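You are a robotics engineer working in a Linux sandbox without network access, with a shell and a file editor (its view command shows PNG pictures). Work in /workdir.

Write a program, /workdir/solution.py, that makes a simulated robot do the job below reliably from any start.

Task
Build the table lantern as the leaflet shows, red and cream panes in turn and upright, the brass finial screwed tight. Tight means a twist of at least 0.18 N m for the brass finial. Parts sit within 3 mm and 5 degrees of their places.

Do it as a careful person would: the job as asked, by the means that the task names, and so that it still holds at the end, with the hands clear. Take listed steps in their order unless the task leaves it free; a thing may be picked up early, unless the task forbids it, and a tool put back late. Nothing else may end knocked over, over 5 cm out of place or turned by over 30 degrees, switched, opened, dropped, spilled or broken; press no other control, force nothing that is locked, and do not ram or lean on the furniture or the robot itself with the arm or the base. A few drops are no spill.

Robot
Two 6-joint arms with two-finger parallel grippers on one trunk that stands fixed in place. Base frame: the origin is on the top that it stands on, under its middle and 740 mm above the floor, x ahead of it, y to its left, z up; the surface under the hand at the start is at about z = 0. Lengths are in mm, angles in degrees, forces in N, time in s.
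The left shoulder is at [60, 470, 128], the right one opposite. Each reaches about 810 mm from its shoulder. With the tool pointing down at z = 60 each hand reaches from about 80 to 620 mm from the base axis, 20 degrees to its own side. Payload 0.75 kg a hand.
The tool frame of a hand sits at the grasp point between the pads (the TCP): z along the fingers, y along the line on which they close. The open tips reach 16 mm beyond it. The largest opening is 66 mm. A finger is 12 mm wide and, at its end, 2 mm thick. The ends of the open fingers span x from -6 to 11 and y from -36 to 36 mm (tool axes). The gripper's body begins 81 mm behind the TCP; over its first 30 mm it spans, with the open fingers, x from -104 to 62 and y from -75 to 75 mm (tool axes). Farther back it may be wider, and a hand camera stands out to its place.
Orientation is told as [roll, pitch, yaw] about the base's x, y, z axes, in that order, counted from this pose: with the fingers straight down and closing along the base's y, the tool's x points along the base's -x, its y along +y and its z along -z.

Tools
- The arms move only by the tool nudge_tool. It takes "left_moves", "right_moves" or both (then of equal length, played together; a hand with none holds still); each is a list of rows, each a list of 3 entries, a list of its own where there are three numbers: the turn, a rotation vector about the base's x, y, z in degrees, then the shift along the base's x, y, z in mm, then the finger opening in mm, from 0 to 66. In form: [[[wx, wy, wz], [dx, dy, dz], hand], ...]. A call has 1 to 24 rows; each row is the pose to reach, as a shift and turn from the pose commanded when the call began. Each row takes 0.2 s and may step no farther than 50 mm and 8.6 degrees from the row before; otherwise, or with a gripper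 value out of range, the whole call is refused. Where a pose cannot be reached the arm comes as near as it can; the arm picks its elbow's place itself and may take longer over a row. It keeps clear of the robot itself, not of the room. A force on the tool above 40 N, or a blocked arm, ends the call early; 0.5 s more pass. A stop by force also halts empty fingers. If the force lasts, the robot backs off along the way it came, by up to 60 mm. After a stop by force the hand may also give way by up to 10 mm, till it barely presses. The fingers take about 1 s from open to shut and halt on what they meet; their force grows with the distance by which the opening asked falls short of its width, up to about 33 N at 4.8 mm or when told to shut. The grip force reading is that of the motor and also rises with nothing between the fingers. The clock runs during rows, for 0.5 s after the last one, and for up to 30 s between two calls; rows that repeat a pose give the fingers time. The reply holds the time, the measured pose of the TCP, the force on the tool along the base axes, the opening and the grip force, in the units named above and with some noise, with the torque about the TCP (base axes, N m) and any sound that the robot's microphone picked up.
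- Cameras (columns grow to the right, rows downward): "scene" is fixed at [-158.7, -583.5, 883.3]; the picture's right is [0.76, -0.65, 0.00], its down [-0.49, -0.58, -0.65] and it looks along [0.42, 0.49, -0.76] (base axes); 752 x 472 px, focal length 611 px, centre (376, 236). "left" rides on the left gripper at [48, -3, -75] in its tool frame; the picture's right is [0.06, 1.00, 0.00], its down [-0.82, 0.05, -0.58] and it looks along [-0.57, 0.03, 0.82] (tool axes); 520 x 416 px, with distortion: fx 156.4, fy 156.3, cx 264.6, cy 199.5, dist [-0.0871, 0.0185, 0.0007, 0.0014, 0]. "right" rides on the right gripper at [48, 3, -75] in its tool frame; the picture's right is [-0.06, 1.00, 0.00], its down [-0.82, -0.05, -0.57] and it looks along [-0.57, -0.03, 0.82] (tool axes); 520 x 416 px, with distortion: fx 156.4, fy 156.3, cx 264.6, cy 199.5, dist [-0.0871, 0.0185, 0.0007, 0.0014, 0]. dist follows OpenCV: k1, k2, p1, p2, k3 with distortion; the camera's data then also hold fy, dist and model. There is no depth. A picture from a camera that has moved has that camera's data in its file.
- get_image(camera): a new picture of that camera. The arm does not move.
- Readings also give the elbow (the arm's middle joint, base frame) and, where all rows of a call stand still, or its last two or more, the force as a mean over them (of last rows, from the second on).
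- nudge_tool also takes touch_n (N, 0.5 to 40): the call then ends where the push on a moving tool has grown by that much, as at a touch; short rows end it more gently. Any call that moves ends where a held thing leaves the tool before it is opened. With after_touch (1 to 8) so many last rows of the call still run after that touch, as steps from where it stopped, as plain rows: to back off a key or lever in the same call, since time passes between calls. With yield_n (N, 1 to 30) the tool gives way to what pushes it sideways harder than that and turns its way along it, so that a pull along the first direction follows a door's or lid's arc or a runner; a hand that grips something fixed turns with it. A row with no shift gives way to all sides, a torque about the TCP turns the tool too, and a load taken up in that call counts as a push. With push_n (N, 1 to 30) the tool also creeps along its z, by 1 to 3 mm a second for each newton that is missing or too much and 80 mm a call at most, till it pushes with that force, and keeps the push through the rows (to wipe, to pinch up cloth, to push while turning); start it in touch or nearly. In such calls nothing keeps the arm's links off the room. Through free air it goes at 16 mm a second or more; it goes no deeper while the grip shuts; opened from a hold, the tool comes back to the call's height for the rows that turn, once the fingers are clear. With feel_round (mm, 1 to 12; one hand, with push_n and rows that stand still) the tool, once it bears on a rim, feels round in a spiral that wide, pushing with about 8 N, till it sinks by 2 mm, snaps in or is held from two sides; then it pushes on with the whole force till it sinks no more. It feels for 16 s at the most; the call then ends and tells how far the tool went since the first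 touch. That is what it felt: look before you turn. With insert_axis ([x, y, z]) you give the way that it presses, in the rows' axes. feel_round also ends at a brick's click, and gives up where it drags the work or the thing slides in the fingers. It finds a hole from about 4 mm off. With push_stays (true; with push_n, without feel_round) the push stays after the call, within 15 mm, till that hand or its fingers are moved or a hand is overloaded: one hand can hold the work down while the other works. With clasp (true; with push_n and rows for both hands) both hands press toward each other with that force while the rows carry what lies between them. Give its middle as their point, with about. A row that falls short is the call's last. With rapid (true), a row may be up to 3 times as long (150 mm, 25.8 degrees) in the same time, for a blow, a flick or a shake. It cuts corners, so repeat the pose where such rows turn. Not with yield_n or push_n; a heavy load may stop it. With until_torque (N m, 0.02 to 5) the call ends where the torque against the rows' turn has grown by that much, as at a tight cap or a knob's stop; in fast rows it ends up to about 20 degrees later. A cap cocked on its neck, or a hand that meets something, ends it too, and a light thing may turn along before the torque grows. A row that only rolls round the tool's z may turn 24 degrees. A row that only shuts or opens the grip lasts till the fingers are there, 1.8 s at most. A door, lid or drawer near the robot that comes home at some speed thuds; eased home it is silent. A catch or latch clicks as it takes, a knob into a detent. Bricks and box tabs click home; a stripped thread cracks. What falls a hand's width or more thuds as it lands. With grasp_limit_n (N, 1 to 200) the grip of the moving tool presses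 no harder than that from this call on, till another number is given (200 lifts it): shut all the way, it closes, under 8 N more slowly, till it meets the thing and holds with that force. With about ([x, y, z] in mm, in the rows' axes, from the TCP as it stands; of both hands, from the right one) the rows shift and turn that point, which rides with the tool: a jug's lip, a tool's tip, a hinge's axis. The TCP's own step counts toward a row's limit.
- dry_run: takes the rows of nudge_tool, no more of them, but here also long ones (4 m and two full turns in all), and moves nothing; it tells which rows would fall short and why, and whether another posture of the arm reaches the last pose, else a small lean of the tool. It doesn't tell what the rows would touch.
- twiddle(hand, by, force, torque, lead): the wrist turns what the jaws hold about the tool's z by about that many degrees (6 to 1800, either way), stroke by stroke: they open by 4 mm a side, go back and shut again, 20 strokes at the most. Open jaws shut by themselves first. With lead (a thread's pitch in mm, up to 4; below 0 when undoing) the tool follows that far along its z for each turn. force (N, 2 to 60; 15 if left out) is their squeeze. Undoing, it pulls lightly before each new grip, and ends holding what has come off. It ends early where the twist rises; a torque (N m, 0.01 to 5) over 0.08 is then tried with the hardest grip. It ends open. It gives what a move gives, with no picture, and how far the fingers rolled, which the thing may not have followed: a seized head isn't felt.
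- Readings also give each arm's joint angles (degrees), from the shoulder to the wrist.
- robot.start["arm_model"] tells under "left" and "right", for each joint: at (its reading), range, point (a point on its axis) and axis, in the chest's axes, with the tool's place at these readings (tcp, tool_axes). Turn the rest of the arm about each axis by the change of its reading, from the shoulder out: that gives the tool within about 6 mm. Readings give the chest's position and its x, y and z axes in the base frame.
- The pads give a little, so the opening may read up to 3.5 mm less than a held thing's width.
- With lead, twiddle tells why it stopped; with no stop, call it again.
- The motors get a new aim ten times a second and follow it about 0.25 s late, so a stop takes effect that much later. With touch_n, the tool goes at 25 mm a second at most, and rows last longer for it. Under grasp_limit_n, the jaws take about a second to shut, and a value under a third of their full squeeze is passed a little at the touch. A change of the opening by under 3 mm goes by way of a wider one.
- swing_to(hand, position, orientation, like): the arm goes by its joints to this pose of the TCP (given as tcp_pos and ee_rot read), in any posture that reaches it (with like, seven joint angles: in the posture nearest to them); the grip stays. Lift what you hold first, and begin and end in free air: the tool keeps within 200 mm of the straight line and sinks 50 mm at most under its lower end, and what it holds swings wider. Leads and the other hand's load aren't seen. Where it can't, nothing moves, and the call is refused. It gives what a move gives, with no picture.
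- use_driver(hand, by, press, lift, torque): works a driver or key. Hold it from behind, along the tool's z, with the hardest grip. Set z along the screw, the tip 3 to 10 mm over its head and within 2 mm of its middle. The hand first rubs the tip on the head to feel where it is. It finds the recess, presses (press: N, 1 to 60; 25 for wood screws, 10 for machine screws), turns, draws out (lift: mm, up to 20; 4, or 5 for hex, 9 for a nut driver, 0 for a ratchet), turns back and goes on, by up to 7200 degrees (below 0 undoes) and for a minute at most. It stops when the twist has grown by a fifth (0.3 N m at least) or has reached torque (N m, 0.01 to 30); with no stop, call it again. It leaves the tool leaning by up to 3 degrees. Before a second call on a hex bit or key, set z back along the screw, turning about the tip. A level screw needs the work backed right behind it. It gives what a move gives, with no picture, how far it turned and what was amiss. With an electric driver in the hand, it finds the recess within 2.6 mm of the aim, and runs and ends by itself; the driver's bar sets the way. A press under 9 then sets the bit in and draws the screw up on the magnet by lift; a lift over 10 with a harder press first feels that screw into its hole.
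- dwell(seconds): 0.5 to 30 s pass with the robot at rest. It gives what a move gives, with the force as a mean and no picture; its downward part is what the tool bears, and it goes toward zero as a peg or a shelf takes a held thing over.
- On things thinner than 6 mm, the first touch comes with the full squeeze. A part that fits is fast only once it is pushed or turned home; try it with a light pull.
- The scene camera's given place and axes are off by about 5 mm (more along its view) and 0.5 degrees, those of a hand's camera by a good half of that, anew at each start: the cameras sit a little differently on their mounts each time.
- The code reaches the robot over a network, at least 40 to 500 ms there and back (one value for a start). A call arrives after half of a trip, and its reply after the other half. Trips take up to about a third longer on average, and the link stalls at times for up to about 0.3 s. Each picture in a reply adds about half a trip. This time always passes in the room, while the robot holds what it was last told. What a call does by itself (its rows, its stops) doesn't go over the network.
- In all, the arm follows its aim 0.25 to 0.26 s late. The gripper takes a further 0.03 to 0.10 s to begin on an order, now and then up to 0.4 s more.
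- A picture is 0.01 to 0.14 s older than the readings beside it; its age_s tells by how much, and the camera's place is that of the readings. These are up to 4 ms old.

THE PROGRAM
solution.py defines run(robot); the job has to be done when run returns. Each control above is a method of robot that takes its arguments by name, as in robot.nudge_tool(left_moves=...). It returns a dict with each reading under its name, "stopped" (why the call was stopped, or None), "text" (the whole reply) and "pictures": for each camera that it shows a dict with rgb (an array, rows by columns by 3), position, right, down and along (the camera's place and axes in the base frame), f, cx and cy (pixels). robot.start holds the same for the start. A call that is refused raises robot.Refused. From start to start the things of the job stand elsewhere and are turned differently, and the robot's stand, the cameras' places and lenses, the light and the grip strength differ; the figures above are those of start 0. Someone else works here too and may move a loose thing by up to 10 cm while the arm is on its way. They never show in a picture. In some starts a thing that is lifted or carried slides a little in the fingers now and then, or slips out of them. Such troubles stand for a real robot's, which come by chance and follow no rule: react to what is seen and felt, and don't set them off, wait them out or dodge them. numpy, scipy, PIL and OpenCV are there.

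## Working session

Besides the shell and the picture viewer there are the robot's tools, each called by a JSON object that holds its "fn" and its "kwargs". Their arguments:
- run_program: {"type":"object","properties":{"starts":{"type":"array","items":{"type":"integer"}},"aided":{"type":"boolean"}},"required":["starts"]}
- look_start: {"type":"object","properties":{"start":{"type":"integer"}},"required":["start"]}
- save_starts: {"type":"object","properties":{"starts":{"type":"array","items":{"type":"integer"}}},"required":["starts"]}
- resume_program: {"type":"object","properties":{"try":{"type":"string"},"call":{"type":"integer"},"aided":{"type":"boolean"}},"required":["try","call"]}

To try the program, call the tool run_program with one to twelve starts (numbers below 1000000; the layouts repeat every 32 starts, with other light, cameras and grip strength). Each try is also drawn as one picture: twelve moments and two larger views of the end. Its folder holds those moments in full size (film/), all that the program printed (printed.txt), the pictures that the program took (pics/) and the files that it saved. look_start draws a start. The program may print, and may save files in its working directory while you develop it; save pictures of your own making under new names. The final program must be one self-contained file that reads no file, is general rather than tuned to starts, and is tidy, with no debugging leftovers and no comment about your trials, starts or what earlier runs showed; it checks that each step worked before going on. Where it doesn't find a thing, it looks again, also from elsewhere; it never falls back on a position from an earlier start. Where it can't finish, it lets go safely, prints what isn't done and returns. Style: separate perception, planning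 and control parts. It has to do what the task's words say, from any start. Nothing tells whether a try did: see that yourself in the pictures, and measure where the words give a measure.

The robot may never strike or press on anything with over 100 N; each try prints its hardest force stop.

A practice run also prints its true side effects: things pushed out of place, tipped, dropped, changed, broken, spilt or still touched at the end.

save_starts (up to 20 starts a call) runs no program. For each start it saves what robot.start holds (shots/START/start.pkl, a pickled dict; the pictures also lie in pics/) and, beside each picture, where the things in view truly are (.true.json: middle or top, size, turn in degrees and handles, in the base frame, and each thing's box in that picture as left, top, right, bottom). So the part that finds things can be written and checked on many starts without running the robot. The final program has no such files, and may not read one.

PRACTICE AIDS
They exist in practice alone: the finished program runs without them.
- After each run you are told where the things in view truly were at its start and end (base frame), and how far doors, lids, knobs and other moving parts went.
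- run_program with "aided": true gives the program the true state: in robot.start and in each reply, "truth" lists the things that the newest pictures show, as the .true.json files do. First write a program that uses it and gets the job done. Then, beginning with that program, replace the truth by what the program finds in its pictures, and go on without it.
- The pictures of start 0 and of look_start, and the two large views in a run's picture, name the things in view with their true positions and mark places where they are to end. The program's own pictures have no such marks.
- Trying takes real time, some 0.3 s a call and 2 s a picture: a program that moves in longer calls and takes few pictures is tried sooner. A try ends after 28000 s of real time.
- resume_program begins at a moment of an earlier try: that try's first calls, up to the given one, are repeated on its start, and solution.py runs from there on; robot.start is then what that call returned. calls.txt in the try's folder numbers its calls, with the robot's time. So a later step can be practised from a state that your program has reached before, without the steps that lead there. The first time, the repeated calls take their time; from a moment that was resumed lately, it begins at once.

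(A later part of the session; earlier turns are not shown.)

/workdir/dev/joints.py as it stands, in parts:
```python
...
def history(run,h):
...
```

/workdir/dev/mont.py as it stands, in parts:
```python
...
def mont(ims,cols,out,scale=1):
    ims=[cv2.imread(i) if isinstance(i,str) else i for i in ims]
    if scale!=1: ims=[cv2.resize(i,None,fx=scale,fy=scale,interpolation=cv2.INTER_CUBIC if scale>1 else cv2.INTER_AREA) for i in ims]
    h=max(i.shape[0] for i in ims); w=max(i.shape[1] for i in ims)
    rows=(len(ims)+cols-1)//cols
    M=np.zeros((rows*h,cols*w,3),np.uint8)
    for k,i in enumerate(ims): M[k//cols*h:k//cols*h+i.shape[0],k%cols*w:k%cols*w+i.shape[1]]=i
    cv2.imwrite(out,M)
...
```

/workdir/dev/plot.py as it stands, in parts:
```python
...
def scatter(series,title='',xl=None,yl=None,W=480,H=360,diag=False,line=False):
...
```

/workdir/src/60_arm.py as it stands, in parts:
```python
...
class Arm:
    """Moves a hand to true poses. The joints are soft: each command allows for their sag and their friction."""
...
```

```bash
cd /workdir && cat src/70_hands.py src/80_job.py dev/harness.py dev/ex11.py dev/exlib.py dev/lib.py dev/build.py dev/joints.py dev/simplan.py
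```

```text
# ======================================================================================
# Control: taking and placing
# ======================================================================================

# How far above its seat a part first meets what guides it there.
ENTRY = {CANDLE: 8, SHADE: 8, POST: SOCKET, PANE: SOCKET, CROWN: 9.5, ROOF: 10, FINIAL: 10}


class Hands:
    """Both arms. One works at a time, while the other waits at its own side."""

    def __init__(self, robot, bench):
        self.bench = bench
        self.arms = [Arm(robot, hand) for hand in ("left", "right")]
        self.parked = set()

    def _go(self, arm, goal):
        held = self.bench.held_by(arm)
        skins = [np.c_[carry(thing.seat, thing.kind.shape.skin), np.zeros(len(thing.kind.shape.skin))] for thing in held]
        skin = np.vstack([hand_skin(round(max(arm.width, arm.opening))), *skins])
        arm.move(*plan_route(arm, goal, skin, Room(self.bench.obstacles(*held))))
        dbg('went', arm.hand, goal[:3, 3], step_between(goal, arm.tool), arm.sag)  #DBG

    def park(self, arm):
        if arm not in self.parked:
            self._go(arm, pointing(arm.chain.shoulder * (1, 0.95, 0) + (240, 0, 240), 0))
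            self.parked.add(arm)

    def travel(self, arm, goal):
        for other in self.arms:
            if other is not arm:
                self.park(other)
        self.parked.discard(arm)
        self._go(arm, goal)

    def _see(self, arm, thing):
        if not self.bench.track(arm.look(), thing):
            raise Trouble(f"the {thing.kind.name} is not where it was")

    def _watch(self, arm, thing, holder=None):
        view = arm.look()
        if arm.width < thing.kind.grip_width - 3.6 or not self.bench.track_held(view, thing):
            raise Trouble(f"the {thing.kind.name} is no longer in the fingers")
        if holder and not self.bench.track(view, holder):
            dbg('base unseen')  #DBG

    def take(self, thing, transfer):
        arm, kind = transfer.arm, thing.kind

        def above(height):
            return raised(thing.frame @ transfer.grasp, height)

        clear = kind.height - kind.grip_height + 25
        arm.opening = kind.opening
        self.travel(arm, above(clear))
        self._see(arm, thing)
        arm.move(above(clear - 5), above(4 if kind.pad[2] > 8 else 0), pace=12)
        self._see(arm, thing)
        arm.settle(above(0), kind.pad, 0.5)
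        dbg('grasp', step_between(above(0), arm.tool))  #DBG
        arm.grip(0)
        dbg('width', arm.width, step_between(above(0), arm.tool))  #DBG
        thing.holder, thing.seat = arm, inverse(transfer.grasp)
        arm.load = kind.weight
        arm.move(raised(arm.tool, 30), pace=6, free=False)
        self._watch(arm, thing)

    def _let_go(self, arm, thing, holder, seat):
        arm.load = 0.0
        arm.relax()
        arm.grip(thing.kind.opening)
        thing.holder, thing.seat = holder, seat
        arm.move(raised(arm.tool, thing.kind.height - thing.kind.grip_height + 25), pace=12, free=False)

    def stand(self, thing, spot):
        arm = thing.holder
        self.travel(arm, raised(spot, 20) @ inverse(thing.seat))
        self._watch(arm, thing)
        arm.move(raised(spot, 5) @ inverse(thing.seat), pace=6)
        arm.move(raised(spot, -2) @ inverse(thing.seat), pace=3, free=False)
        dbg('stood', step_between(spot, thing.frame))  #DBG
        self._let_go(arm, thing, None, upright(thing.frame))
        self._see(arm, thing)

    def fit(self, thing, base, seat):
        arm, kind, entry = thing.holder, thing.kind, ENTRY[thing.kind]

        def above(height, aside=0.0):
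            return base.frame @ seat @ level((0, aside, height)) @ inverse(thing.seat)

        def offset():
            return step_between(np.eye(4), inverse(base.frame @ seat) @ thing.frame)

        clear, aside = {SHADE: 72, ROOF: 65}.get(kind, entry + 18), 0.0
        if kind is PANE:
            aside = min((18, -22), key=lambda aside: strain(arm, above(clear + 30, aside)) + 0.3 * (aside > 0))
        self.travel(arm, above(clear, aside))
        self._watch(arm, thing, base)
        arm.move(above(clear - 3, aside), *([above(entry + 7)] if aside else []), above(entry + 4), pace=8)
        self._watch(arm, thing, base)
        arm.settle(above(entry + 2), thing.seat[:3, 3], 0.3)
        dbg('hover', offset())  #DBG
        self._watch(arm, thing, base)
        arm.settle(above(entry + 2), thing.seat[:3, 3], 0.3)
        dbg('hover', offset())  #DBG
        arm.move(above(entry - 4), pace=2, free=False)
        dbg('probe', offset(), arm.reply[arm.hand + '_ft_force'])  #DBG
        if offset()[5] > entry - 2:
            self._watch(arm, thing, base)
            r = arm.robot.nudge_tool(**{arm.hand + '_moves': [[[0, 0, 0], [0, 0, 0], 0]] * 3}, push_n=4, feel_round=3, insert_axis=[0, 0, -1])
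            arm._read(r); arm.aim = arm.reading
            dbg('feel', offset(), r['text'][:400])  #DBG
        arm.move(above(-3), pace=3, free=False)
        dbg('down', offset(), arm.reply[arm.hand + '_ft_force'])  #DBG
        arm.press(6)
        dbg('press', offset(), arm.reply[arm.hand + '_ft_force'])  #DBG
        self._watch(arm, thing, base)
        dbg('SEATED', kind.name, offset())  #DBG
        if kind is FINIAL:
            arm.relax()
            r = arm.robot.twiddle(hand=arm.hand, by=1800, lead=2, torque=0.25)
            arm._read(r); arm.aim = arm.reading
            dbg('twiddle', offset(), r['text'])  #DBG
        self._let_go(arm, thing, base, seat)
        arm.look()
# ======================================================================================
# The job
# ======================================================================================

class Job:
    def __init__(self, robot):
        self.bench = Bench(robot.start)
        self.hands = Hands(robot, self.bench)
        self.arms = self.hands.arms

    def _access(self, kind, frame, *without):
        return Access(self.arms, kind, frame, Room(self.bench.obstacles(*without)))

    def _transfer(self, thing, source, target, upright_only=False):
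        ends = [self._access(thing.kind, frame, thing) for frame in (source, target)]
        return plan_transfer(self.arms, thing.kind, *ends, upright_only)

    def shift(self, thing, spots):
        for spot in spots:
            transfer = self._transfer(thing, thing.frame, spot)
            if transfer.cost < UNWORKABLE:
                dbg('SHIFT', thing.kind.name, spot[:2, 3], transfer.arm.hand, transfer.cost, 180 - tilt_of(transfer.grasp))  #DBG
                self.hands.take(thing, transfer)
                return self.hands.stand(thing, spot @ transfer.turn)
        raise Trouble(f"no hand can move the {thing.kind.name}")

    def set_out(self):
        base, site = self.bench.one(BASE), plan_site(self.arms, self.bench)
        moving = norm(step_between(upright(base.frame), site)) > 0.1
        for kind, needed in SMALL.items():
            thing = self.bench.one(kind)
            if footprint_gaps(site[:3, 3], thing) - BASE.radius < needed and (moving or kind is FINIAL):
                self.shift(thing, plan_spots(self.arms, self.bench, thing, site))
        if moving:
            self.shift(base, [site])

    def _choose(self, kind):
        """The next part of a kind, its seat and its Transfer, such that the rest of them can follow."""
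        base = self.bench.one(BASE)
        fitted = [thing for thing in self.bench.all(kind) if thing.holder is base]
        waiting = [thing for thing in self.bench.all(kind) if thing.holder is not base]
        taken = {int(np.argmin([norm((seat - thing.seat)[:, 3]) for seat in SEATS[kind]])): thing for thing in fitted}
        free = [index for index in range(len(SEATS[kind])) if index not in taken]
        sources = [self._access(kind, thing.frame, thing) for thing in waiting]
        targets = {index: self._access(kind, base.frame @ SEATS[kind][index]) for index in free}
        transfers = {(thing, index): plan_transfer(self.arms, kind, source, targets[index], kind is FINIAL)
                     for thing, source in zip(waiting, sources) for index in free}

        def in_turn(pairs):
            pairs = [*pairs, *((thing, index) for index, thing in taken.items())]
            return kind is not PANE or len({(PANE_COLOURS.index(thing.colour) + index) % 2 for thing, index in pairs}) == 1

        pairings = filter(in_turn, (list(zip(waiting, order)) for order in itertools.permutations(free, len(waiting))))
        pairs = min(pairings, key=lambda pairs: sum(transfers[pair].cost for pair in pairs))
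        thing, index = min(pairs, key=lambda pair: transfers[pair].cost)
        return thing, SEATS[kind][index], transfers[thing, index]

    def add(self, kind):
        base = self.bench.one(BASE)
        thing, seat, transfer = self._choose(kind)
        if transfer.cost >= UNWORKABLE and kind in SMALL:
            self.shift(thing, plan_spots(self.arms, self.bench, thing, base.frame))
            thing, seat, transfer = self._choose(kind)
        dbg('ADD', kind.name, thing.frame[:2, 3], (base.frame @ seat)[:2, 3], transfer.arm.hand, transfer.cost, 180 - tilt_of(transfer.grasp))  #DBG
        if transfer.cost >= UNWORKABLE:
            raise Trouble(f"no hand can bring the {kind.name} to its place")
        self.hands.take(thing, transfer)
        self.hands.fit(thing, base, seat @ transfer.turn)


ORDER = [CANDLE, SHADE, *[POST] * 6, *[PANE] * 6, CROWN, ROOF, FINIAL]
import pickle as _pk, time as _t, builtins as _b, traceback as _tb, os as _os
np.set_printoptions(precision=2,suppress=True,linewidth=200)
class Logger:
    n=0;out=None
    def __init__(s,robot):
        s.r=robot;s.start=robot.start;s.Refused=robot.Refused;s.f=open('log.pkl','wb');Logger.out=open('out.txt','w');s.put('start',{},robot.start);s.t=0;Logger.me=s
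    def put(s,name,k,r):
        r=dict(r);r['pictures']={c:{a:b for a,b in p.items() if a!='rgb'} for c,p in (r.get('pictures') or {}).items()}
        _pk.dump((name,k,r),s.f);s.f.flush()
    def __getattr__(s,name):
        def f(**k):
            r=getattr(s.r,name)(**k);Logger.n+=1;Logger.last=r;s.put(name,k,r);s.t=r.get('time_s',s.t)
            if r.get('stopped'): dbg('STOPPED',r['stopped'])
            for l in r['text'].split('\n'):
                if any(w in l.lower() for w in('sound','heard','microphone','short','reach')) : dbg('TEXT',l[:250])
            return r
        return f
def dbg(*a):
    a=[round(float(x),2) if isinstance(x,(float,np.floating)) else x for x in a]
    _b.print(f'#{Logger.n} t{getattr(getattr(Logger,"me",None),"t",0):.0f}',*a,file=Logger.out,flush=True)
class Replay:
    class Refused(Exception): pass
    class End(BaseException): pass
    def __init__(s,run,stop=1e9):
        s.d=f'/workdir/runs/{run}';s.L=[];s.stop=stop;s.t=0;Logger.me=s;Logger.n=0
        with open(s.d+'/log.pkl','rb') as f:
            while True:
                try: s.L.append(_pk.load(f))
                except EOFError: break
        fs=sorted({int(f.split('_')[0]) for f in _os.listdir(s.d+'/pics') if f.endswith('.png')});s.no=dict(zip([i for i,l in enumerate(s.L) if l[2]['pictures']],fs))
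        s.start=s.get(0)
    def get(s,i):
        r=dict(s.L[i][2]);r['pictures']={c:{**p,'rgb':cv2.imread(f'{s.d}/pics/{s.no[i]:03d}_{c}.png')[...,::-1]} for c,p in r['pictures'].items()};return r
    def __getattr__(s,name):
        def f(**k):
            Logger.n+=1
            if Logger.n>=len(s.L) or Logger.n>s.stop or s.L[Logger.n][0]!=name: raise Replay.End(Logger.n,name)
            r=s.get(Logger.n);s.t=r.get('time_s',s.t);return r
        return f
KEPT=[]
def keep(view,fit):
    if Logger.out is not None and isinstance(Logger.me,Logger):
        with open('fits.pkl','ab') as f: _pk.dump((Logger.n,fit.edges.pixels.astype('f4'),fit.support.astype('f4')),f)
def fill(bench,lay,finial,base=None):
    T=lambda n:[level((*t['centre'][:2],t['foot_top_z'][0]),t['yaw']) for t in lay['things'] if n in t['name']]
    B=bench.things;B.append(Thing(BASE,level((*lay['base'],0),30) if base is None else base))
    for k,n in((CANDLE,'candle'),(SHADE,'shade'),(CROWN,'crown'),(ROOF,'roof')): B.append(Thing(k,T(n)[0]))
    B.append(Thing(FINIAL,level((*finial,0))))
    for rk,k,n in((POST_RACK,POST,'post'),(PANE_RACK,PANE,'pane')):
        P=T(n);l=carry(inverse(P[0]),[p[:3,3] for p in P]);r=Thing(rk,upright(P[0]@level((l.min(0)+l.max(0))/2)));B.append(r)
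        for s in rk.seats:
            t=Thing(k,s,r);B.append(t)
            if k is PANE: t.colour='red' if min(norm((t.frame-p)[:2,3]) for p in T('red'))<9 else 'cream'
    bench.far_limit=max(t.frame[0,3] for t in B)+70
def _names(): return {k:v for k,v in globals().items() if isinstance(v,(Kind,type)) and not k.startswith('_')}
def checkpoint(job,step):
    ids={id(v):k for k,v in _names().items()}
    class P(_pk.Pickler):
        def persistent_id(s,o): return 'robot' if isinstance(o,(Logger,Replay)) else 'none' if isinstance(o,View) else ids.get(id(o))
    with open(f'ck{Logger.n}.pkl','wb') as f: P(f).dump((job,step,Logger.n))
    dbg('CHECKPOINT',step)
def restore(path,robot):
    class U(_pk.Unpickler):
        def persistent_load(s,k): return robot if k=='robot' else None if k=='none' else _names()[k]
    job,step,Logger.n=U(open(path,'rb')).load();return job,step
SHOTS=[]
def shot(a,name,W):
    v=a.look();SHOTS.append((name,Logger.n,a.hand,v.pose,v.clear,W,a.tool));_pk.dump(SHOTS,open('shots.pkl','wb'));return v
def main(robot):
    if 'arm_model' not in robot.start or robot.start['time_s']>1:
        job,step=restore(open('/workdir/dev/resume.txt').read().strip(),robot)
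    else:
        job=Job(robot);step=0
        c=[t for t in robot.start['truth'] if t['name']=='green roof'][0]['centre']
        lay=[l for l in _pk.load(open('/workdir/dev/lay.pkl','rb')).values() if any(t['centre']==c for t in l['things'])][0]
        fill(job.bench,lay,(0,0));base=job.bench.one(BASE);g=robot.r.get_image
        for a in job.arms[::-1]:
            W=base.frame;h=heading(W[:3,3]-a.chain.shoulder);c=W[:3,3]*(1,1,0)
            for dy,z,t in[(0,150,10),(-70,140,0),(70,140,0)]:
                job.hands.travel(a,pointing(c+polar(15,h+dy,z)-polar(15,h),h+dy,t));v=a.look()
                f=seek(v,[(BASE.shape,np.eye(4))],[W@level(yaw=y) for y in(-6,0,6)],(5,5,5,15,15,15),30);T=inverse(v.pose)@f.frame
                if f.quality>.5: a.calibration.learn(0,a.joints,T,f.covariance);W=upright(a.tool@a.calibration.mount@T)
                dbg('cal',f.quality,W[:3,3])
            a.W=W
            for x,yaw in((450,0),(260,0),(80,0)):
                job.hands.travel(a,pointing((x,a.chain.shoulder[1]*.48,220),yaw));shot(a,'survey',None)
                for t in Logger.last.get('truth',[]):
                    if 'finial' in t['name']: job.bench.one(FINIAL).seat=level((*t['centre'][:2],0));dbg('finial',t['centre'])
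        base.seat=W;job.hands.park(a);robot.get_image(camera='scene')
        A=np.array([s*np.cross(Z,a.W[:3,3]-a.chain.shoulder)[:2]*np.pi/180 for a,s in zip(job.arms,(1,-1))]).T
        x=np.linalg.solve(A.T@A+np.eye(2)*3,A.T@(job.arms[0].W-job.arms[1].W)[:2,3]);dbg('waists',x)
        checkpoint(job,0)
    for i in range(step,len(ORDER)+1):
        job.add(ORDER[i-1]) if i else job.set_out()
        checkpoint(job,i+1)
    for a in job.arms: job.hands.park(a)
def run(robot):
    robot=Logger(robot)
    try: main(robot)
    except Exception: dbg(_tb.format_exc());print('experiment ended early')
def down(p,yaw,tilt=0): return level(p,yaw)@pose(turn=-tilt*Y)@FINGERS_DOWN
def see(arm,shape,W,key=None,spread=(1,1,2,3,3,2),span=10,yaws=(0,)):
    v=arm.look();f=seek(v,shape,[inverse(v.pose)@W@level(yaw=y) for y in yaws],spread,span);T=f.bodies[0][1]
    if key is not None and f.quality>.55:
        f=Fit(v,lambda x:[(shape,T@pose(x[3:],x[:3]))],[10]*3+[20]*3);T=f.bodies[0][1];arm.calibration.learn(key,arm.joints,T,f.covariance)
    N=arm.tool@arm.calibration.mount@T;dbg('see',f.quality,N[:3,3],step_between(W,N));return N
def go(arm,T,**k):
    arm.move(T,**k);dbg('go',T[:3,3],step_between(T,arm.tool),arm.sag,arm.reply[arm.hand+'_ft_force'])
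def fine(arm,T,point=(0,0,0),tol=.4):
    n=Logger.n;arm.settle(T,point,tol);dbg('settle',Logger.n-n,step_between(T@level(point),arm.tool@level(point)))
def calibrate(a,W,key=0):
    h=heading(W[:3,3]-a.chain.shoulder);c=W[:3,3]*(1,1,0)
    for i,(dy,z,t) in enumerate([(0,150,10),(-70,140,0),(70,140,0),(0,110,15)]):
        go(a,down(c+polar(15,h+dy,z)-polar(15,h),h+dy,t));W=see(a,BASE,W,key,(5,5,5,15,15,15),30)
    dbg(a.calibration.errors);return level(W[:3,3]*(1,1,0),yaw_of(W))
def layout(robot):
    c=[t for t in robot.start['truth'] if t['name']=='green roof'][0]['centre']
    return [l for l in _pk.load(open('/workdir/dev/lay.pkl','rb')).values() if any(t['centre']==c for t in l['things'])][0]
def things(lay,n): return [level((*t['centre'][:2],t['foot_top_z'][0]),t['yaw']) for t in lay['things'] if n in t['name']]
SHOTS=[]
def shot(a,name,W):
    v=a.look();SHOTS.append((name,Logger.n,a.hand,v.pose,v.clear,W,a.tool));_pk.dump(SHOTS,open('shots.pkl','wb'));return v
def run(robot):
    robot=Logger(robot)
    try: main(robot)
    except Exception: dbg(_tb.format_exc());print('experiment ended early')
import os
os.environ['OPENBLAS_NUM_THREADS']='1'
import glob,pickle,sys,json,time
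for _f in sorted(glob.glob('/workdir/src/*.py')): exec(compile(open(_f).read(),_f,'exec'))
sys.path.insert(0,'/workdir/dev')
from mont import mont
np.set_printoptions(precision=2,suppress=True,linewidth=200)
def draw(view,edges,support=None,scale=3,pad=25,full=False,gamma=0.75):
    im=(255*(view.rgb/255)**gamma).astype('u1')[...,::-1]
    P=edges.pixels if hasattr(edges,'pixels') else edges
    if full or len(P)==0: lo=np.zeros(2,int);hi=np.array(im.shape[1::-1])
    else: lo=np.maximum(P.min(0)-pad,0).astype(int);hi=(P.max(0)+pad).astype(int)
    im=im[lo[1]:hi[1],lo[0]:hi[0]]
    if scale>20: scale=scale/max(im.shape[:2])
    im=cv2.resize(im,None,fx=scale,fy=scale,interpolation=cv2.INTER_CUBIC)
    for i,p in enumerate(P):
        c=(0,255,0) if support is None or support[i]>0.3 else (255,80,255)
        cv2.circle(im,tuple(np.rint(((p-lo+.5)*scale-.5)*16).astype(int)),16,c,-1,cv2.LINE_AA,4)
    return im
def read_pose(r,h):
    a=r[h+'_ee_rot'];return level(r[h+'_tcp_pos'],a[2])@pose(turn=(0,a[1],0))@pose(turn=(a[0],0,0))@FINGERS_DOWN
def expics(run):
    L=pickle.load(open(f'/workdir/runs/{run}/log.pkl','rb'));out=[]
    for n,a,r,c in L:
        if 'left_tcp_pos' in r: last=r
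        if n=='get_image': out.append((a['camera'],r['pictures'][a['camera']],last))
    return out
def calib(make,p0,free,items,reach=(3,2,1.5,1.5),sp=3.):
    """items: [view,frame]; joint fit of geometry and poses"""
    p=dict(p0)
    for rc in reach:
        H=np.eye(len(free))/sp**2*0.1;g=np.zeros(len(free));sh=make(**p);alt=[make(**{**p,k:p[k]+.02}) for k in free]
        for it in items:
            v,T=it[:2]
            f=Fit(v,lambda x:[(sh,T@pose(x[3:],x[:3]))],[10]*3+[20]*3,reaches=(rc,rc));it[1]=T=f.bodies[0][1]
            e=f.edges;gap,cl=e.search(rc);eye=inverse(T)[:3,3]
            if any(len(a.samples(eye))!=len(e.kept) for a in alt): continue
            A=np.column_stack([((v.project(carry(T,a.samples(eye)[e.kept,:3]))-e.pixels)*e.normals).sum(1)/.02 for a in alt])
            B=np.column_stack([e.moved([(sh,T@pose(x[3:],x[:3]))])/.02 for x in np.eye(6)*.02])
            w=np.sqrt(cl/(1+(gap/(rc/2))**2)**1.5);A=A*w[:,None];B=B*w[:,None];y=gap*w
            P=B@np.linalg.inv(B.T@B+np.eye(6)*1e-3)@B.T;A=A-P@A;H+=A.T@A;g+=A.T@y
        d=np.linalg.solve(H,g)
        for k,x in zip(free,d): p[k]+=x
    print({k:(round(float(p[k]),2),round(float(s),2)) for k,s in zip(free,np.sqrt(np.diag(np.linalg.inv(H))))})
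    return p
exec(open('/workdir/dev/harness.py').read())
def shots(run,name=None):
    R=Replay(run);out=[]
    for n,i,h,P,clear,W,tool in pickle.load(open(R.d+'/shots.pkl','rb')):
        if name in(None,n):
            v=View(R.get(i)['pictures'][h]);v.pose=P;v.clear=clear;v.tool=tool;v.name=n;v.n=i;out.append((v,W))
    return out
def crop(v,W,r,top,size=320,gamma=.7):
    P=v.project(carry(inverse(v.pose)@W,np.vstack([hexagon(r,top[0]),hexagon(r,top[1])])));c=(P.min(0)+P.max(0))/2;s=(P.max(0)-P.min(0)).max()+16
    k=size/s;return cv2.warpAffine((255*(v.rgb/255)**gamma).astype('u1')[...,::-1],np.array([[-k,0,size/2+k*c[0]],[0,-k,size/2+k*c[1]]]),(size,size),flags=cv2.INTER_CUBIC)
"""build.py [extra files]: solution.py = src + extras"""
import sys,glob
t='\n\n\n'.join(open(f).read().strip('\n') for f in sorted(glob.glob('/workdir/src/*.py'))+sys.argv[1:])+'\n'
compile(t,'solution.py','exec');open('/workdir/solution.py','w').write(t);print(len(t.splitlines()),'lines')
from lib import *
from plot import *
def history(run,h):
    R=Replay(run);st=R.L[0][2];c=Chain(st,h);q=c.solve(read_pose(st,h));aim=pointing(c.forward(q-np.array([0,.33,.18,0,.12,0]))[:3,3],0);t=0;out=[]
    for i,(n,k,r) in enumerate(R.L[1:],1):
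        if 'left_tcp_pos' not in r: continue
        q1=c.solve(read_pose(r,h))
        if n=='nudge_tool' and h+'_moves' in k:
            P=[nudged(aim,np.r_[a,b]) for a,b,w in k[h+'_moves']];U=np.array([c.solve(p) for p in P]);u0=c.solve(aim);aim=P[-1]
            odd=bool(r['stopped'] or 'push_n' in k)
            if odd: aim=read_pose(r,h)
            out.append(dict(i=i,U=U,u0=u0,q0=q,q1=q1,t0=t,t1=r['time_s'],odd=odd,T=read_pose(r,h),F=r[h+'_ft_force'],M=r[h+'_ft_torque'],w=r[h+'_width'],c=c))
        q=q1;t=r['time_s']
    return out
if __name__=='__main__':
    H=history('012_start16','left')
    for j in(1,2):
        print('joint',j)
        for e in H:
            if 124<e['i']<182: print(e['i'],len(e['U']),f"q0 {e['q0'][j]:.2f} dq {e['q1'][j]-e['q0'][j]:.2f} drive-q1 {e['U'][max(-2,-len(e['U']))][j]-e['q1'][j]:.2f} park {e['U'][-1][j]-e['q1'][j]:.2f}",end=' | ')
    ims=[]
    for j in range(6):
        S=[[],[]]
        for e in H:
            if e['odd']: break
            U=e['U'][:,j]
            if len(U)>5 and abs(U[-1]-U[-2])>.9*Arm.FRICTION[j] and np.ptp(U[:-1])>1.5: S[int(U[-2]>U[-1])].append((e['q1'][j],e['q1'][j]-U[-2]))
        ims.append(scatter([np.array(s) for s in S],f'j{j}',W=600,H=300))
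    mont(ims,3,'v/a.png')
from lib import *
import lib
LAY=pickle.load(open('dev/lay.pkl','rb'));st=pickle.load(open('shots/0/start.pkl','rb'))
class R: start=st
out=[]
def d(*a):
    if a[0]=='ADD': out.append(f'{a[1][:2]}{a[4][0].upper()}{a[6]:.0f}'+(f'({a[5]:.0f})' if a[5]>5 else ''))
    if a[0]=='SHIFT': out.append(f'>{a[1][:2]}{a[3][0].upper()}{a[5]:.0f}{a[2].astype(int)}')
lib.dbg=d
def mv(s,*t,pace=30,free=True):
    r=np.array(s._route(t,pace));lo,hi=s.chain.limits.T
    if (r<lo).any() or (r>hi).any() or np.abs(np.diff(r,axis=0)).max()>20: out.append('LIMIT!')
    s.joints=r[-1];s.width=s.opening
Arm.move=mv;Arm.settle=lambda s,t,*a:mv(s,t);Arm.look=Arm.relax=lambda s:None;Arm.press=lambda s,f:None
def gr(s,o,force=200): s.opening=s.width=o
Arm.grip=gr;Hands._see=Hands._watch=lambda *a:None
R.twiddle=lambda **k:(_ for _ in ()).throw(Trouble('ok'))
rng=np.random.default_rng(int(sys.argv[3]))
for s in range(int(sys.argv[1]),int(sys.argv[2])):
    t=time.time();j=Job(R);out.clear()
    while True:
        f=rng.uniform((-50,-330),(LAY[s]['base'][0]+230,540));j.bench.things=[];fill(j.bench,LAY[s],f)
        if min(footprint_gaps(np.r_[f,0],o) for o in j.bench.loose() if o.kind is not FINIAL)>28 and norm(f)>90 and min(norm(f-[60,y]) for y in(470,-470))>160: break
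    try:
        j.set_out()
        for k in ORDER: j.add(k)
    except Trouble as e: out.append(str(e))
    print(s,f.astype(int),*out,f'{time.time()-t:.0f}s',flush=True)
```

View /workdir/start0/pics/000_scene.png

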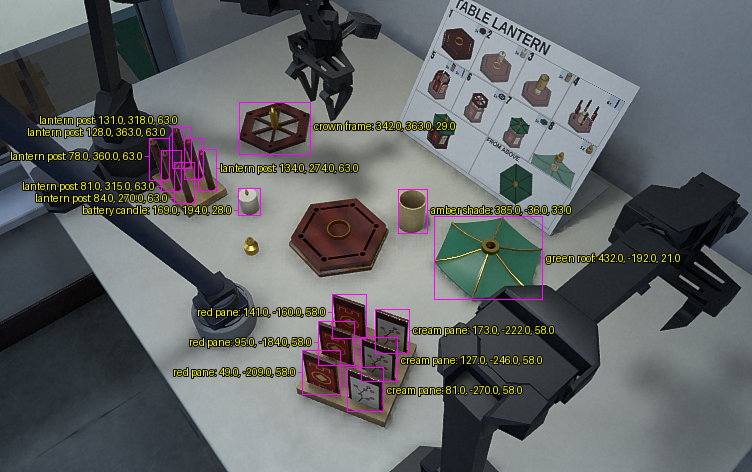

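```bash
cd /workdir && ls runs runs/012_start16 | head -60 && cut -c1-170 runs/012_start16/out.txt | sed -n 60,150p; cat dev/plot.py dev/mont.py
```

```text
runs:
003_start1
004_start0
005_start0
005_start1
005_start2
005_start3
006_start0
006_start38
006_start4
006_start8
007_start1
007_start2
008_start1
008_start6
009_start0
009_start30
010_start5
011_start5
012_start0
012_start11
012_start16

runs/012_start16:
calls.txt
ck124.pkl
ck159.pkl
ck190.pkl
ck219.pkl
ck253.pkl
ck292.pkl
ck33.pkl
ck330.pkl
ck371.pkl
ck409.pkl
ck54.pkl
ck87.pkl
film
film.png
fits.pkl
log.pkl
out.txt
pics
printed.txt
shots.pkl
solution.py
#88 t190 went left [396.49 105.03  97.  ] [0.28 0.83 0.16 1.81 3.45 0.67] [-0.4   0.88  0.15  0.34  0.74 -0.43]
#89 t190 track shade 0.62 95 [ 0.04  0.05  0.    3.25  3.73 -0.39]
#91 t193 track shade 0.62 87 [-0.05  0.    0.    0.42 -0.11  0.36]
#96 t206 grasp [-0.12  0.    0.01  0.27 -0.16  0.32]
#97 t208 width 49.0 [-0.22  0.    0.01  0.47 -0.36  0.31]
#99 t211 held shade 0.62 73 [ 0.1   0.21 -0.    0.45  0.08  0.43]
#100 t216 went left [212.87 -24.29 158.18] [-0.28 -0.24  0.08 -1.57 -2.76 -0.88] [-0.09  1.18 -0.19  0.45  0.42 -0.23]
#101 t216 held shade 0.67 73 [-0.07 -0.29 -0.    0.3  -0.01 -0.22]
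#101 t216 track base 0.74 203 [-0.04 -0.04 -0.06 -0.14 -0.96 -0.57]
#103 t220 held shade 0.71 73 [ 0.04  0.16  0.   -0.13  0.04  0.07]
#103 t220 track base 0.84 168 [ 0.01  0.02  0.1  -0.1   0.55  0.3 ]
#109 t235 hover [ 0.21  0.3   0.08 -1.02 -0.52  9.16]
#110 t235 held shade 0.68 73 [ 0.05 -0.02  0.   -0.01  0.02  0.03]
#110 t235 track base 0.83 169 [-0.01  0.03 -0.01  0.25 -0.06  0.06]
#116 t249 hover [ 0.14 -0.04  0.08  0.4  -0.04 10.44]
#117 t251 probe [-0.25  0.51 -0.03 -1.19 -0.18  1.35] [-1.7, 6.3, -3.7]
#118 t253 down [ 0.05 -0.15 -0.17 -0.58  0.05 -0.48] [-1.2, 3.0, -0.2]
#119 t254 press [ 0.08 -0.35 -0.08 -0.33  0.27 -0.79] [3.8, -12.4, 27.2]
#120 t254 held shade 0.66 64 [ 0.03  0.41 -0.   -0.03 -0.01 -0.17]
#120 t254 track base 0.85 176 [-0.03 -0.02 -0.04 -0.37  0.13 -0.32]
#120 t254 SEATED shade [-0.06  0.08 -0.07 -0.64  0.28 -0.42]
#124 t259 CHECKPOINT 3
#124 t259 ADD post [279.4  278.16] [234.55  45.26] left 1.25 0.0
#125 t265 went left [282.12 275.23 151.  ] [-0.47 -0.3  -0.16 -1.16  3.37  2.8 ] [-0.41 -0.29  0.8   0.46  0.1  -0.6 ]
#126 t265 track post rack 0.6 359 [-0.22 -0.04 -0.46  2.22  2.75  0.5 ]
#126 t265 track post 0.65 61 [ 0.11 -0.01 -0.    0.02  0.21  0.02]
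#128 t269 track post rack 0.54 321 [-0.09  0.03  0.04 -0.24 -0.17 -0.36]
#128 t269 track post 0.55 60 [-0.06  0.03 -0.    0.04  0.    0.13]
#132 t278 grasp [ 0.2   0.03 -0.14 -0.13 -0.38  0.41]
#133 t279 width 13.7 [ 0.28  0.09 -0.14 -0.02 -0.48  0.71]
#135 t282 held post 0.65 35 [-0.25  0.38  0.    0.15  0.04 -0.09]
#136 t286 went left [234.24  41.27 141.09] [ 0.56  0.36 -0.09 -1.11 -2.5  -4.27] [-0.17  0.83 -0.23  0.6   0.89 -0.53]
#137 t286 held post 0.63 35 [ 0.04  0.02 -0.    0.1   0.02  0.01]
#137 t286 track base 0.73 107 [ 0.04 -0.02  0.04 -0.68  0.05  0.03]
#139 t289 held post 0.62 35 [ 0.04 -0.04 -0.    0.02  0.   -0.19]
#139 t289 track base 0.76 89 [-0.03 -0.03 -0.05 -0.02 -0.32  0.12]
#145 t306 hover [-0.24 -0.21  0.05 -0.09 -0.31 16.39]
#146 t306 held post 0.58 35 [ 0.11 -0.17 -0.    0.03  0.01 -0.11]
#146 t306 track base 0.72 98 [-0.01 -0.    0.01  0.01  0.09 -0.02]
#151 t317 hover [-0.28 -0.16  0.14  0.05 -0.16 15.55]
#152 t318 probe [0.04 0.1  0.11 0.41 0.28 9.02] [-2.2, 5.5, -3.0]
#153 t321 down [-0.51  0.31  0.07 -0.84 -2.27  0.78] [3.0, -7.0, 8.0]
#154 t322 press [ 0.46  0.07  0.16  0.36  0.98 -6.07] [0.3, -0.3, 16.8]
#155 t322 held post 0.35 29 [ 0.06  0.02 -0.    0.23  0.01 -0.02]
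#155 t322 track base 0.74 80 [0.06 0.03 0.01 0.08 0.62 0.13]
#155 t322 SEATED post [ 0.47  0.    0.09  0.23  0.92 -6.3 ]
#159 t327 CHECKPOINT 4
#159 t327 ADD post [231.08 282.71] [164.99  33.52] left 1.01 0.0
#160 t332 went left [230.9  279.25 151.4 ] [-0.32 -0.33 -0.11 -0.44  1.33  3.89] [-0.19 -0.01  0.05  0.42  0.98 -0.51]
#161 t332 track post rack 0.65 300 [ 0.1   0.18  0.41  0.7  -1.24 -0.22]
#161 t332 track post 0.78 61 [-0.12 -0.15 -0.    0.23 -0.25  0.03]
#163 t335 track post rack 0.64 237 [0.02 0.01 0.08 0.1  0.32 0.1 ]
#163 t335 track post 0.72 61 [ 0.06  0.13 -0.   -0.02  0.05  0.03]
#169 t351 grasp [-0.24  0.18 -0.14  0.48  0.05 -0.3 ]
#170 t352 width 13.7 [-0.14  0.16 -0.14  0.39  0.15 -0.3 ]
#172 t355 held post 0.7 35 [-0.    0.55  0.    0.11  0.06 -0.25]
#173 t359 went left [166.66  29.8  141.28] [ 0.3  -0.14  0.16 -1.37 -2.96 -7.57] [-0.29  0.68 -0.13  0.34  0.5  -0.35]
#174 t359 held post 0.72 36 [-0.02  0.15 -0.    0.2  -0.05 -0.16]
#174 t359 track base 0.43 94 [-0.04  0.    0.05 -1.7   1.89 -0.4 ]
#176 t362 held post 0.76 36 [-0.04  0.    0.    0.1  -0.01 -0.17]
#176 t362 track base 0.46 70 [ 0.   -0.    0.18 -0.19  0.56 -0.11]
#179 t370 hover [ 0.16  0.25 -0.15 -0.11 -0.08 15.86]
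#180 t370 held post 0.76 35 [-0.01 -0.09  0.    0.07  0.01 -0.22]
#180 t370 track base 0.43 76 [-0.01  0.01 -0.02 -0.25 -0.16 -0.05]
#180 t370 hover [ 0.11  0.35 -0.18 -0.16 -0.2  15.95]
#181 t373 probe [ 0.16  0.54  0.16 -0.59 -0.47 15.12] [-0.4, 5.8, -1.3]
#182 t373 held post 0.75 35 [-0.07  0.76  0.    0.11 -0.01 -0.32]
#182 t373 track base 0.45 74 [ 0.02 -0.    0.04  0.28  0.22 -0.02]
#183 t391 feel [-0.07  1.02 -0.23 -3.26 -0.21 12.12] time_s: 390.8
left_tcp_pos: [160.9, 30.5, 120.4]
left_ee_rot: [-1.2, -2.1, -70.7]
left_ft_force: [0.3, 2.9, 8.2]
left_mean force: [0.69, 0.26, 6.99]
left_ft_torque: [0.21, 0.06, 0.03]
left_width: 13.6
left_grasp_force: 24.2
left_joint angles: [76.6, 18.7, 0.0, 85.5, 1.0, 73.8, 5.6]
left_elbow: [95.0, 322.0, 393.0]
right_tcp_pos: [295.3, -457.2, 239.7]
right_ee_rot: [-2.2, 3.0, 1.0]
right_ft_force:
#184 t393 down [-0.08  1.84  0.33 -8.44  0.76  4.11] [1.9, -1.1, 12.5]
#185 t395 press [-0.78  0.71  0.33 -6.46 -1.02 -8.33] [1.7, -4.6, 19.4]
#186 t395 held post 0.34 27 [-0.19  0.52  0.03  0.41  0.2  -0.04]
#186 t395 track base 0.41 79 [ 0.01 -0.01 -0.07 -0.44  0.2   0.1 ]
#186 t395 SEATED post [-1.    0.21  0.34 -5.46 -1.56 -8.19]
#190 t400 CHECKPOINT 5
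#190 t400 ADD post [283.76 324.84] [138.82 -29.77] left 1.31 0.0
#191 t406 went left [286.8  322.24 150.95] [ 0.51  0.57 -0.02 -2.25 -0.48 -4.52] [ 0.08  0.86  0.77  0.39  0.04 -0.04]
#192 t406 track post rack 0.57 273 [ 0.07 -0.14 -0.15 -0.    0.49  0.65]
#192 t406 track post 0.6 61 [ 0.13 -0.07 -0.    0.04  0.16  0.02]
import cv2,numpy as np
COL=[(200,0,0),(0,150,0),(0,0,220),(0,150,200),(180,0,180),(150,150,0),(0,0,0)]
def scatter(series,title='',xl=None,yl=None,W=480,H=360,diag=False,line=False):
    im=np.full((H,W,3),255,'u1');A=np.vstack([s for s in series if len(s)])
    xl=xl or (A[:,0].min()-1e-3,A[:,0].max()+1e-3);yl=yl or (A[:,1].min()-1e-3,A[:,1].max()+1e-3)
    f=lambda x,y:(int(35+(x-xl[0])/(xl[1]-xl[0])*(W-45)),int(H-20-(y-yl[0])/(yl[1]-yl[0])*(H-35)))
    def ticks(l):
        s=10**np.floor(np.log10((l[1]-l[0])/4));s*=[k for k in(1,2,5,10) if (l[1]-l[0])/(s*k)<=10][0];return np.arange(np.ceil(l[0]/s),np.floor(l[1]/s)+1)*s
    for x in ticks(xl): cv2.line(im,f(x,yl[0]),f(x,yl[1]),(220,)*3);cv2.putText(im,f'{x:.4g}',(f(x,0)[0]-10,H-5),0,.35,(0,0,0))
    for y in ticks(yl): cv2.line(im,f(xl[0],y),f(xl[1],y),(220,)*3);cv2.putText(im,f'{y:.4g}',(2,f(0,y)[1]+4),0,.35,(0,0,0))
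    if diag: cv2.line(im,f(xl[0],xl[0]),f(xl[1],xl[1]),(150,)*3)
    for s,c in zip(series,COL*9):
        for p in s: cv2.circle(im,f(*p),2,c,-1)
        if line and len(s): cv2.polylines(im,[np.array([f(*p) for p in s])],False,c)
    cv2.putText(im,title,(40,12),0,.45,(0,0,0));return im
import sys,cv2,numpy as np
def mont(ims,cols,out,scale=1):
    ims=[cv2.imread(i) if isinstance(i,str) else i for i in ims]
    if scale!=1: ims=[cv2.resize(i,None,fx=scale,fy=scale,interpolation=cv2.INTER_CUBIC if scale>1 else cv2.INTER_AREA) for i in ims]
    h=max(i.shape[0] for i in ims); w=max(i.shape[1] for i in ims)
    rows=(len(ims)+cols-1)//cols
    M=np.zeros((rows*h,cols*w,3),np.uint8)
    for k,i in enumerate(ims): M[k//cols*h:k//cols*h+i.shape[0],k%cols*w:k%cols*w+i.shape[1]]=i
    cv2.imwrite(out,M)
if __name__=='__main__':
    mont(sys.argv[4:],int(sys.argv[2]),sys.argv[1],float(sys.argv[3]))
```

```bash
cd /workdir && cat > dev/j2.py <<'E'
from joints import *
ims=[]
for run,h in(('012_start16','left'),('012_start16','right')):
  H=history(run,h)
  for j in (0,1,2,4):
    S=[[],[]]
    for e in H:
        if e['odd']: 
            if h=='left': break
            continue
        U=e['U'][:,j]
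        if len(U)>5 and abs(U[-1]-U[-2])>.9*Arm.FRICTION[j] and abs(e['q1'][j]-e['q0'][j])>1.0: S[int(U[-2]>U[-1])].append((e['q1'][1] if j in (0,1) else e['q1'][1]+e['q1'][2],e['q1'][j]-U[-2]))
    ims.append(scatter([np.array(s) for s in S],f'{h} j{j}',W=400,H=300))
mont(ims,4,'v/a.png')
E
python dev/j2.py; grep -n "" runs/012_start16/calls.txt | sed -n 150,156p | cut -c1-300
```

```text
150:150 314.7 s nudge_tool
151:151 316.6 s nudge_tool
152:152 318.4 s nudge_tool
153:153 320.7 s nudge_tool
154:154 322.2 s nudge_tool
155:155 322.4 s get_image
156:156 323.4 s nudge_tool
```

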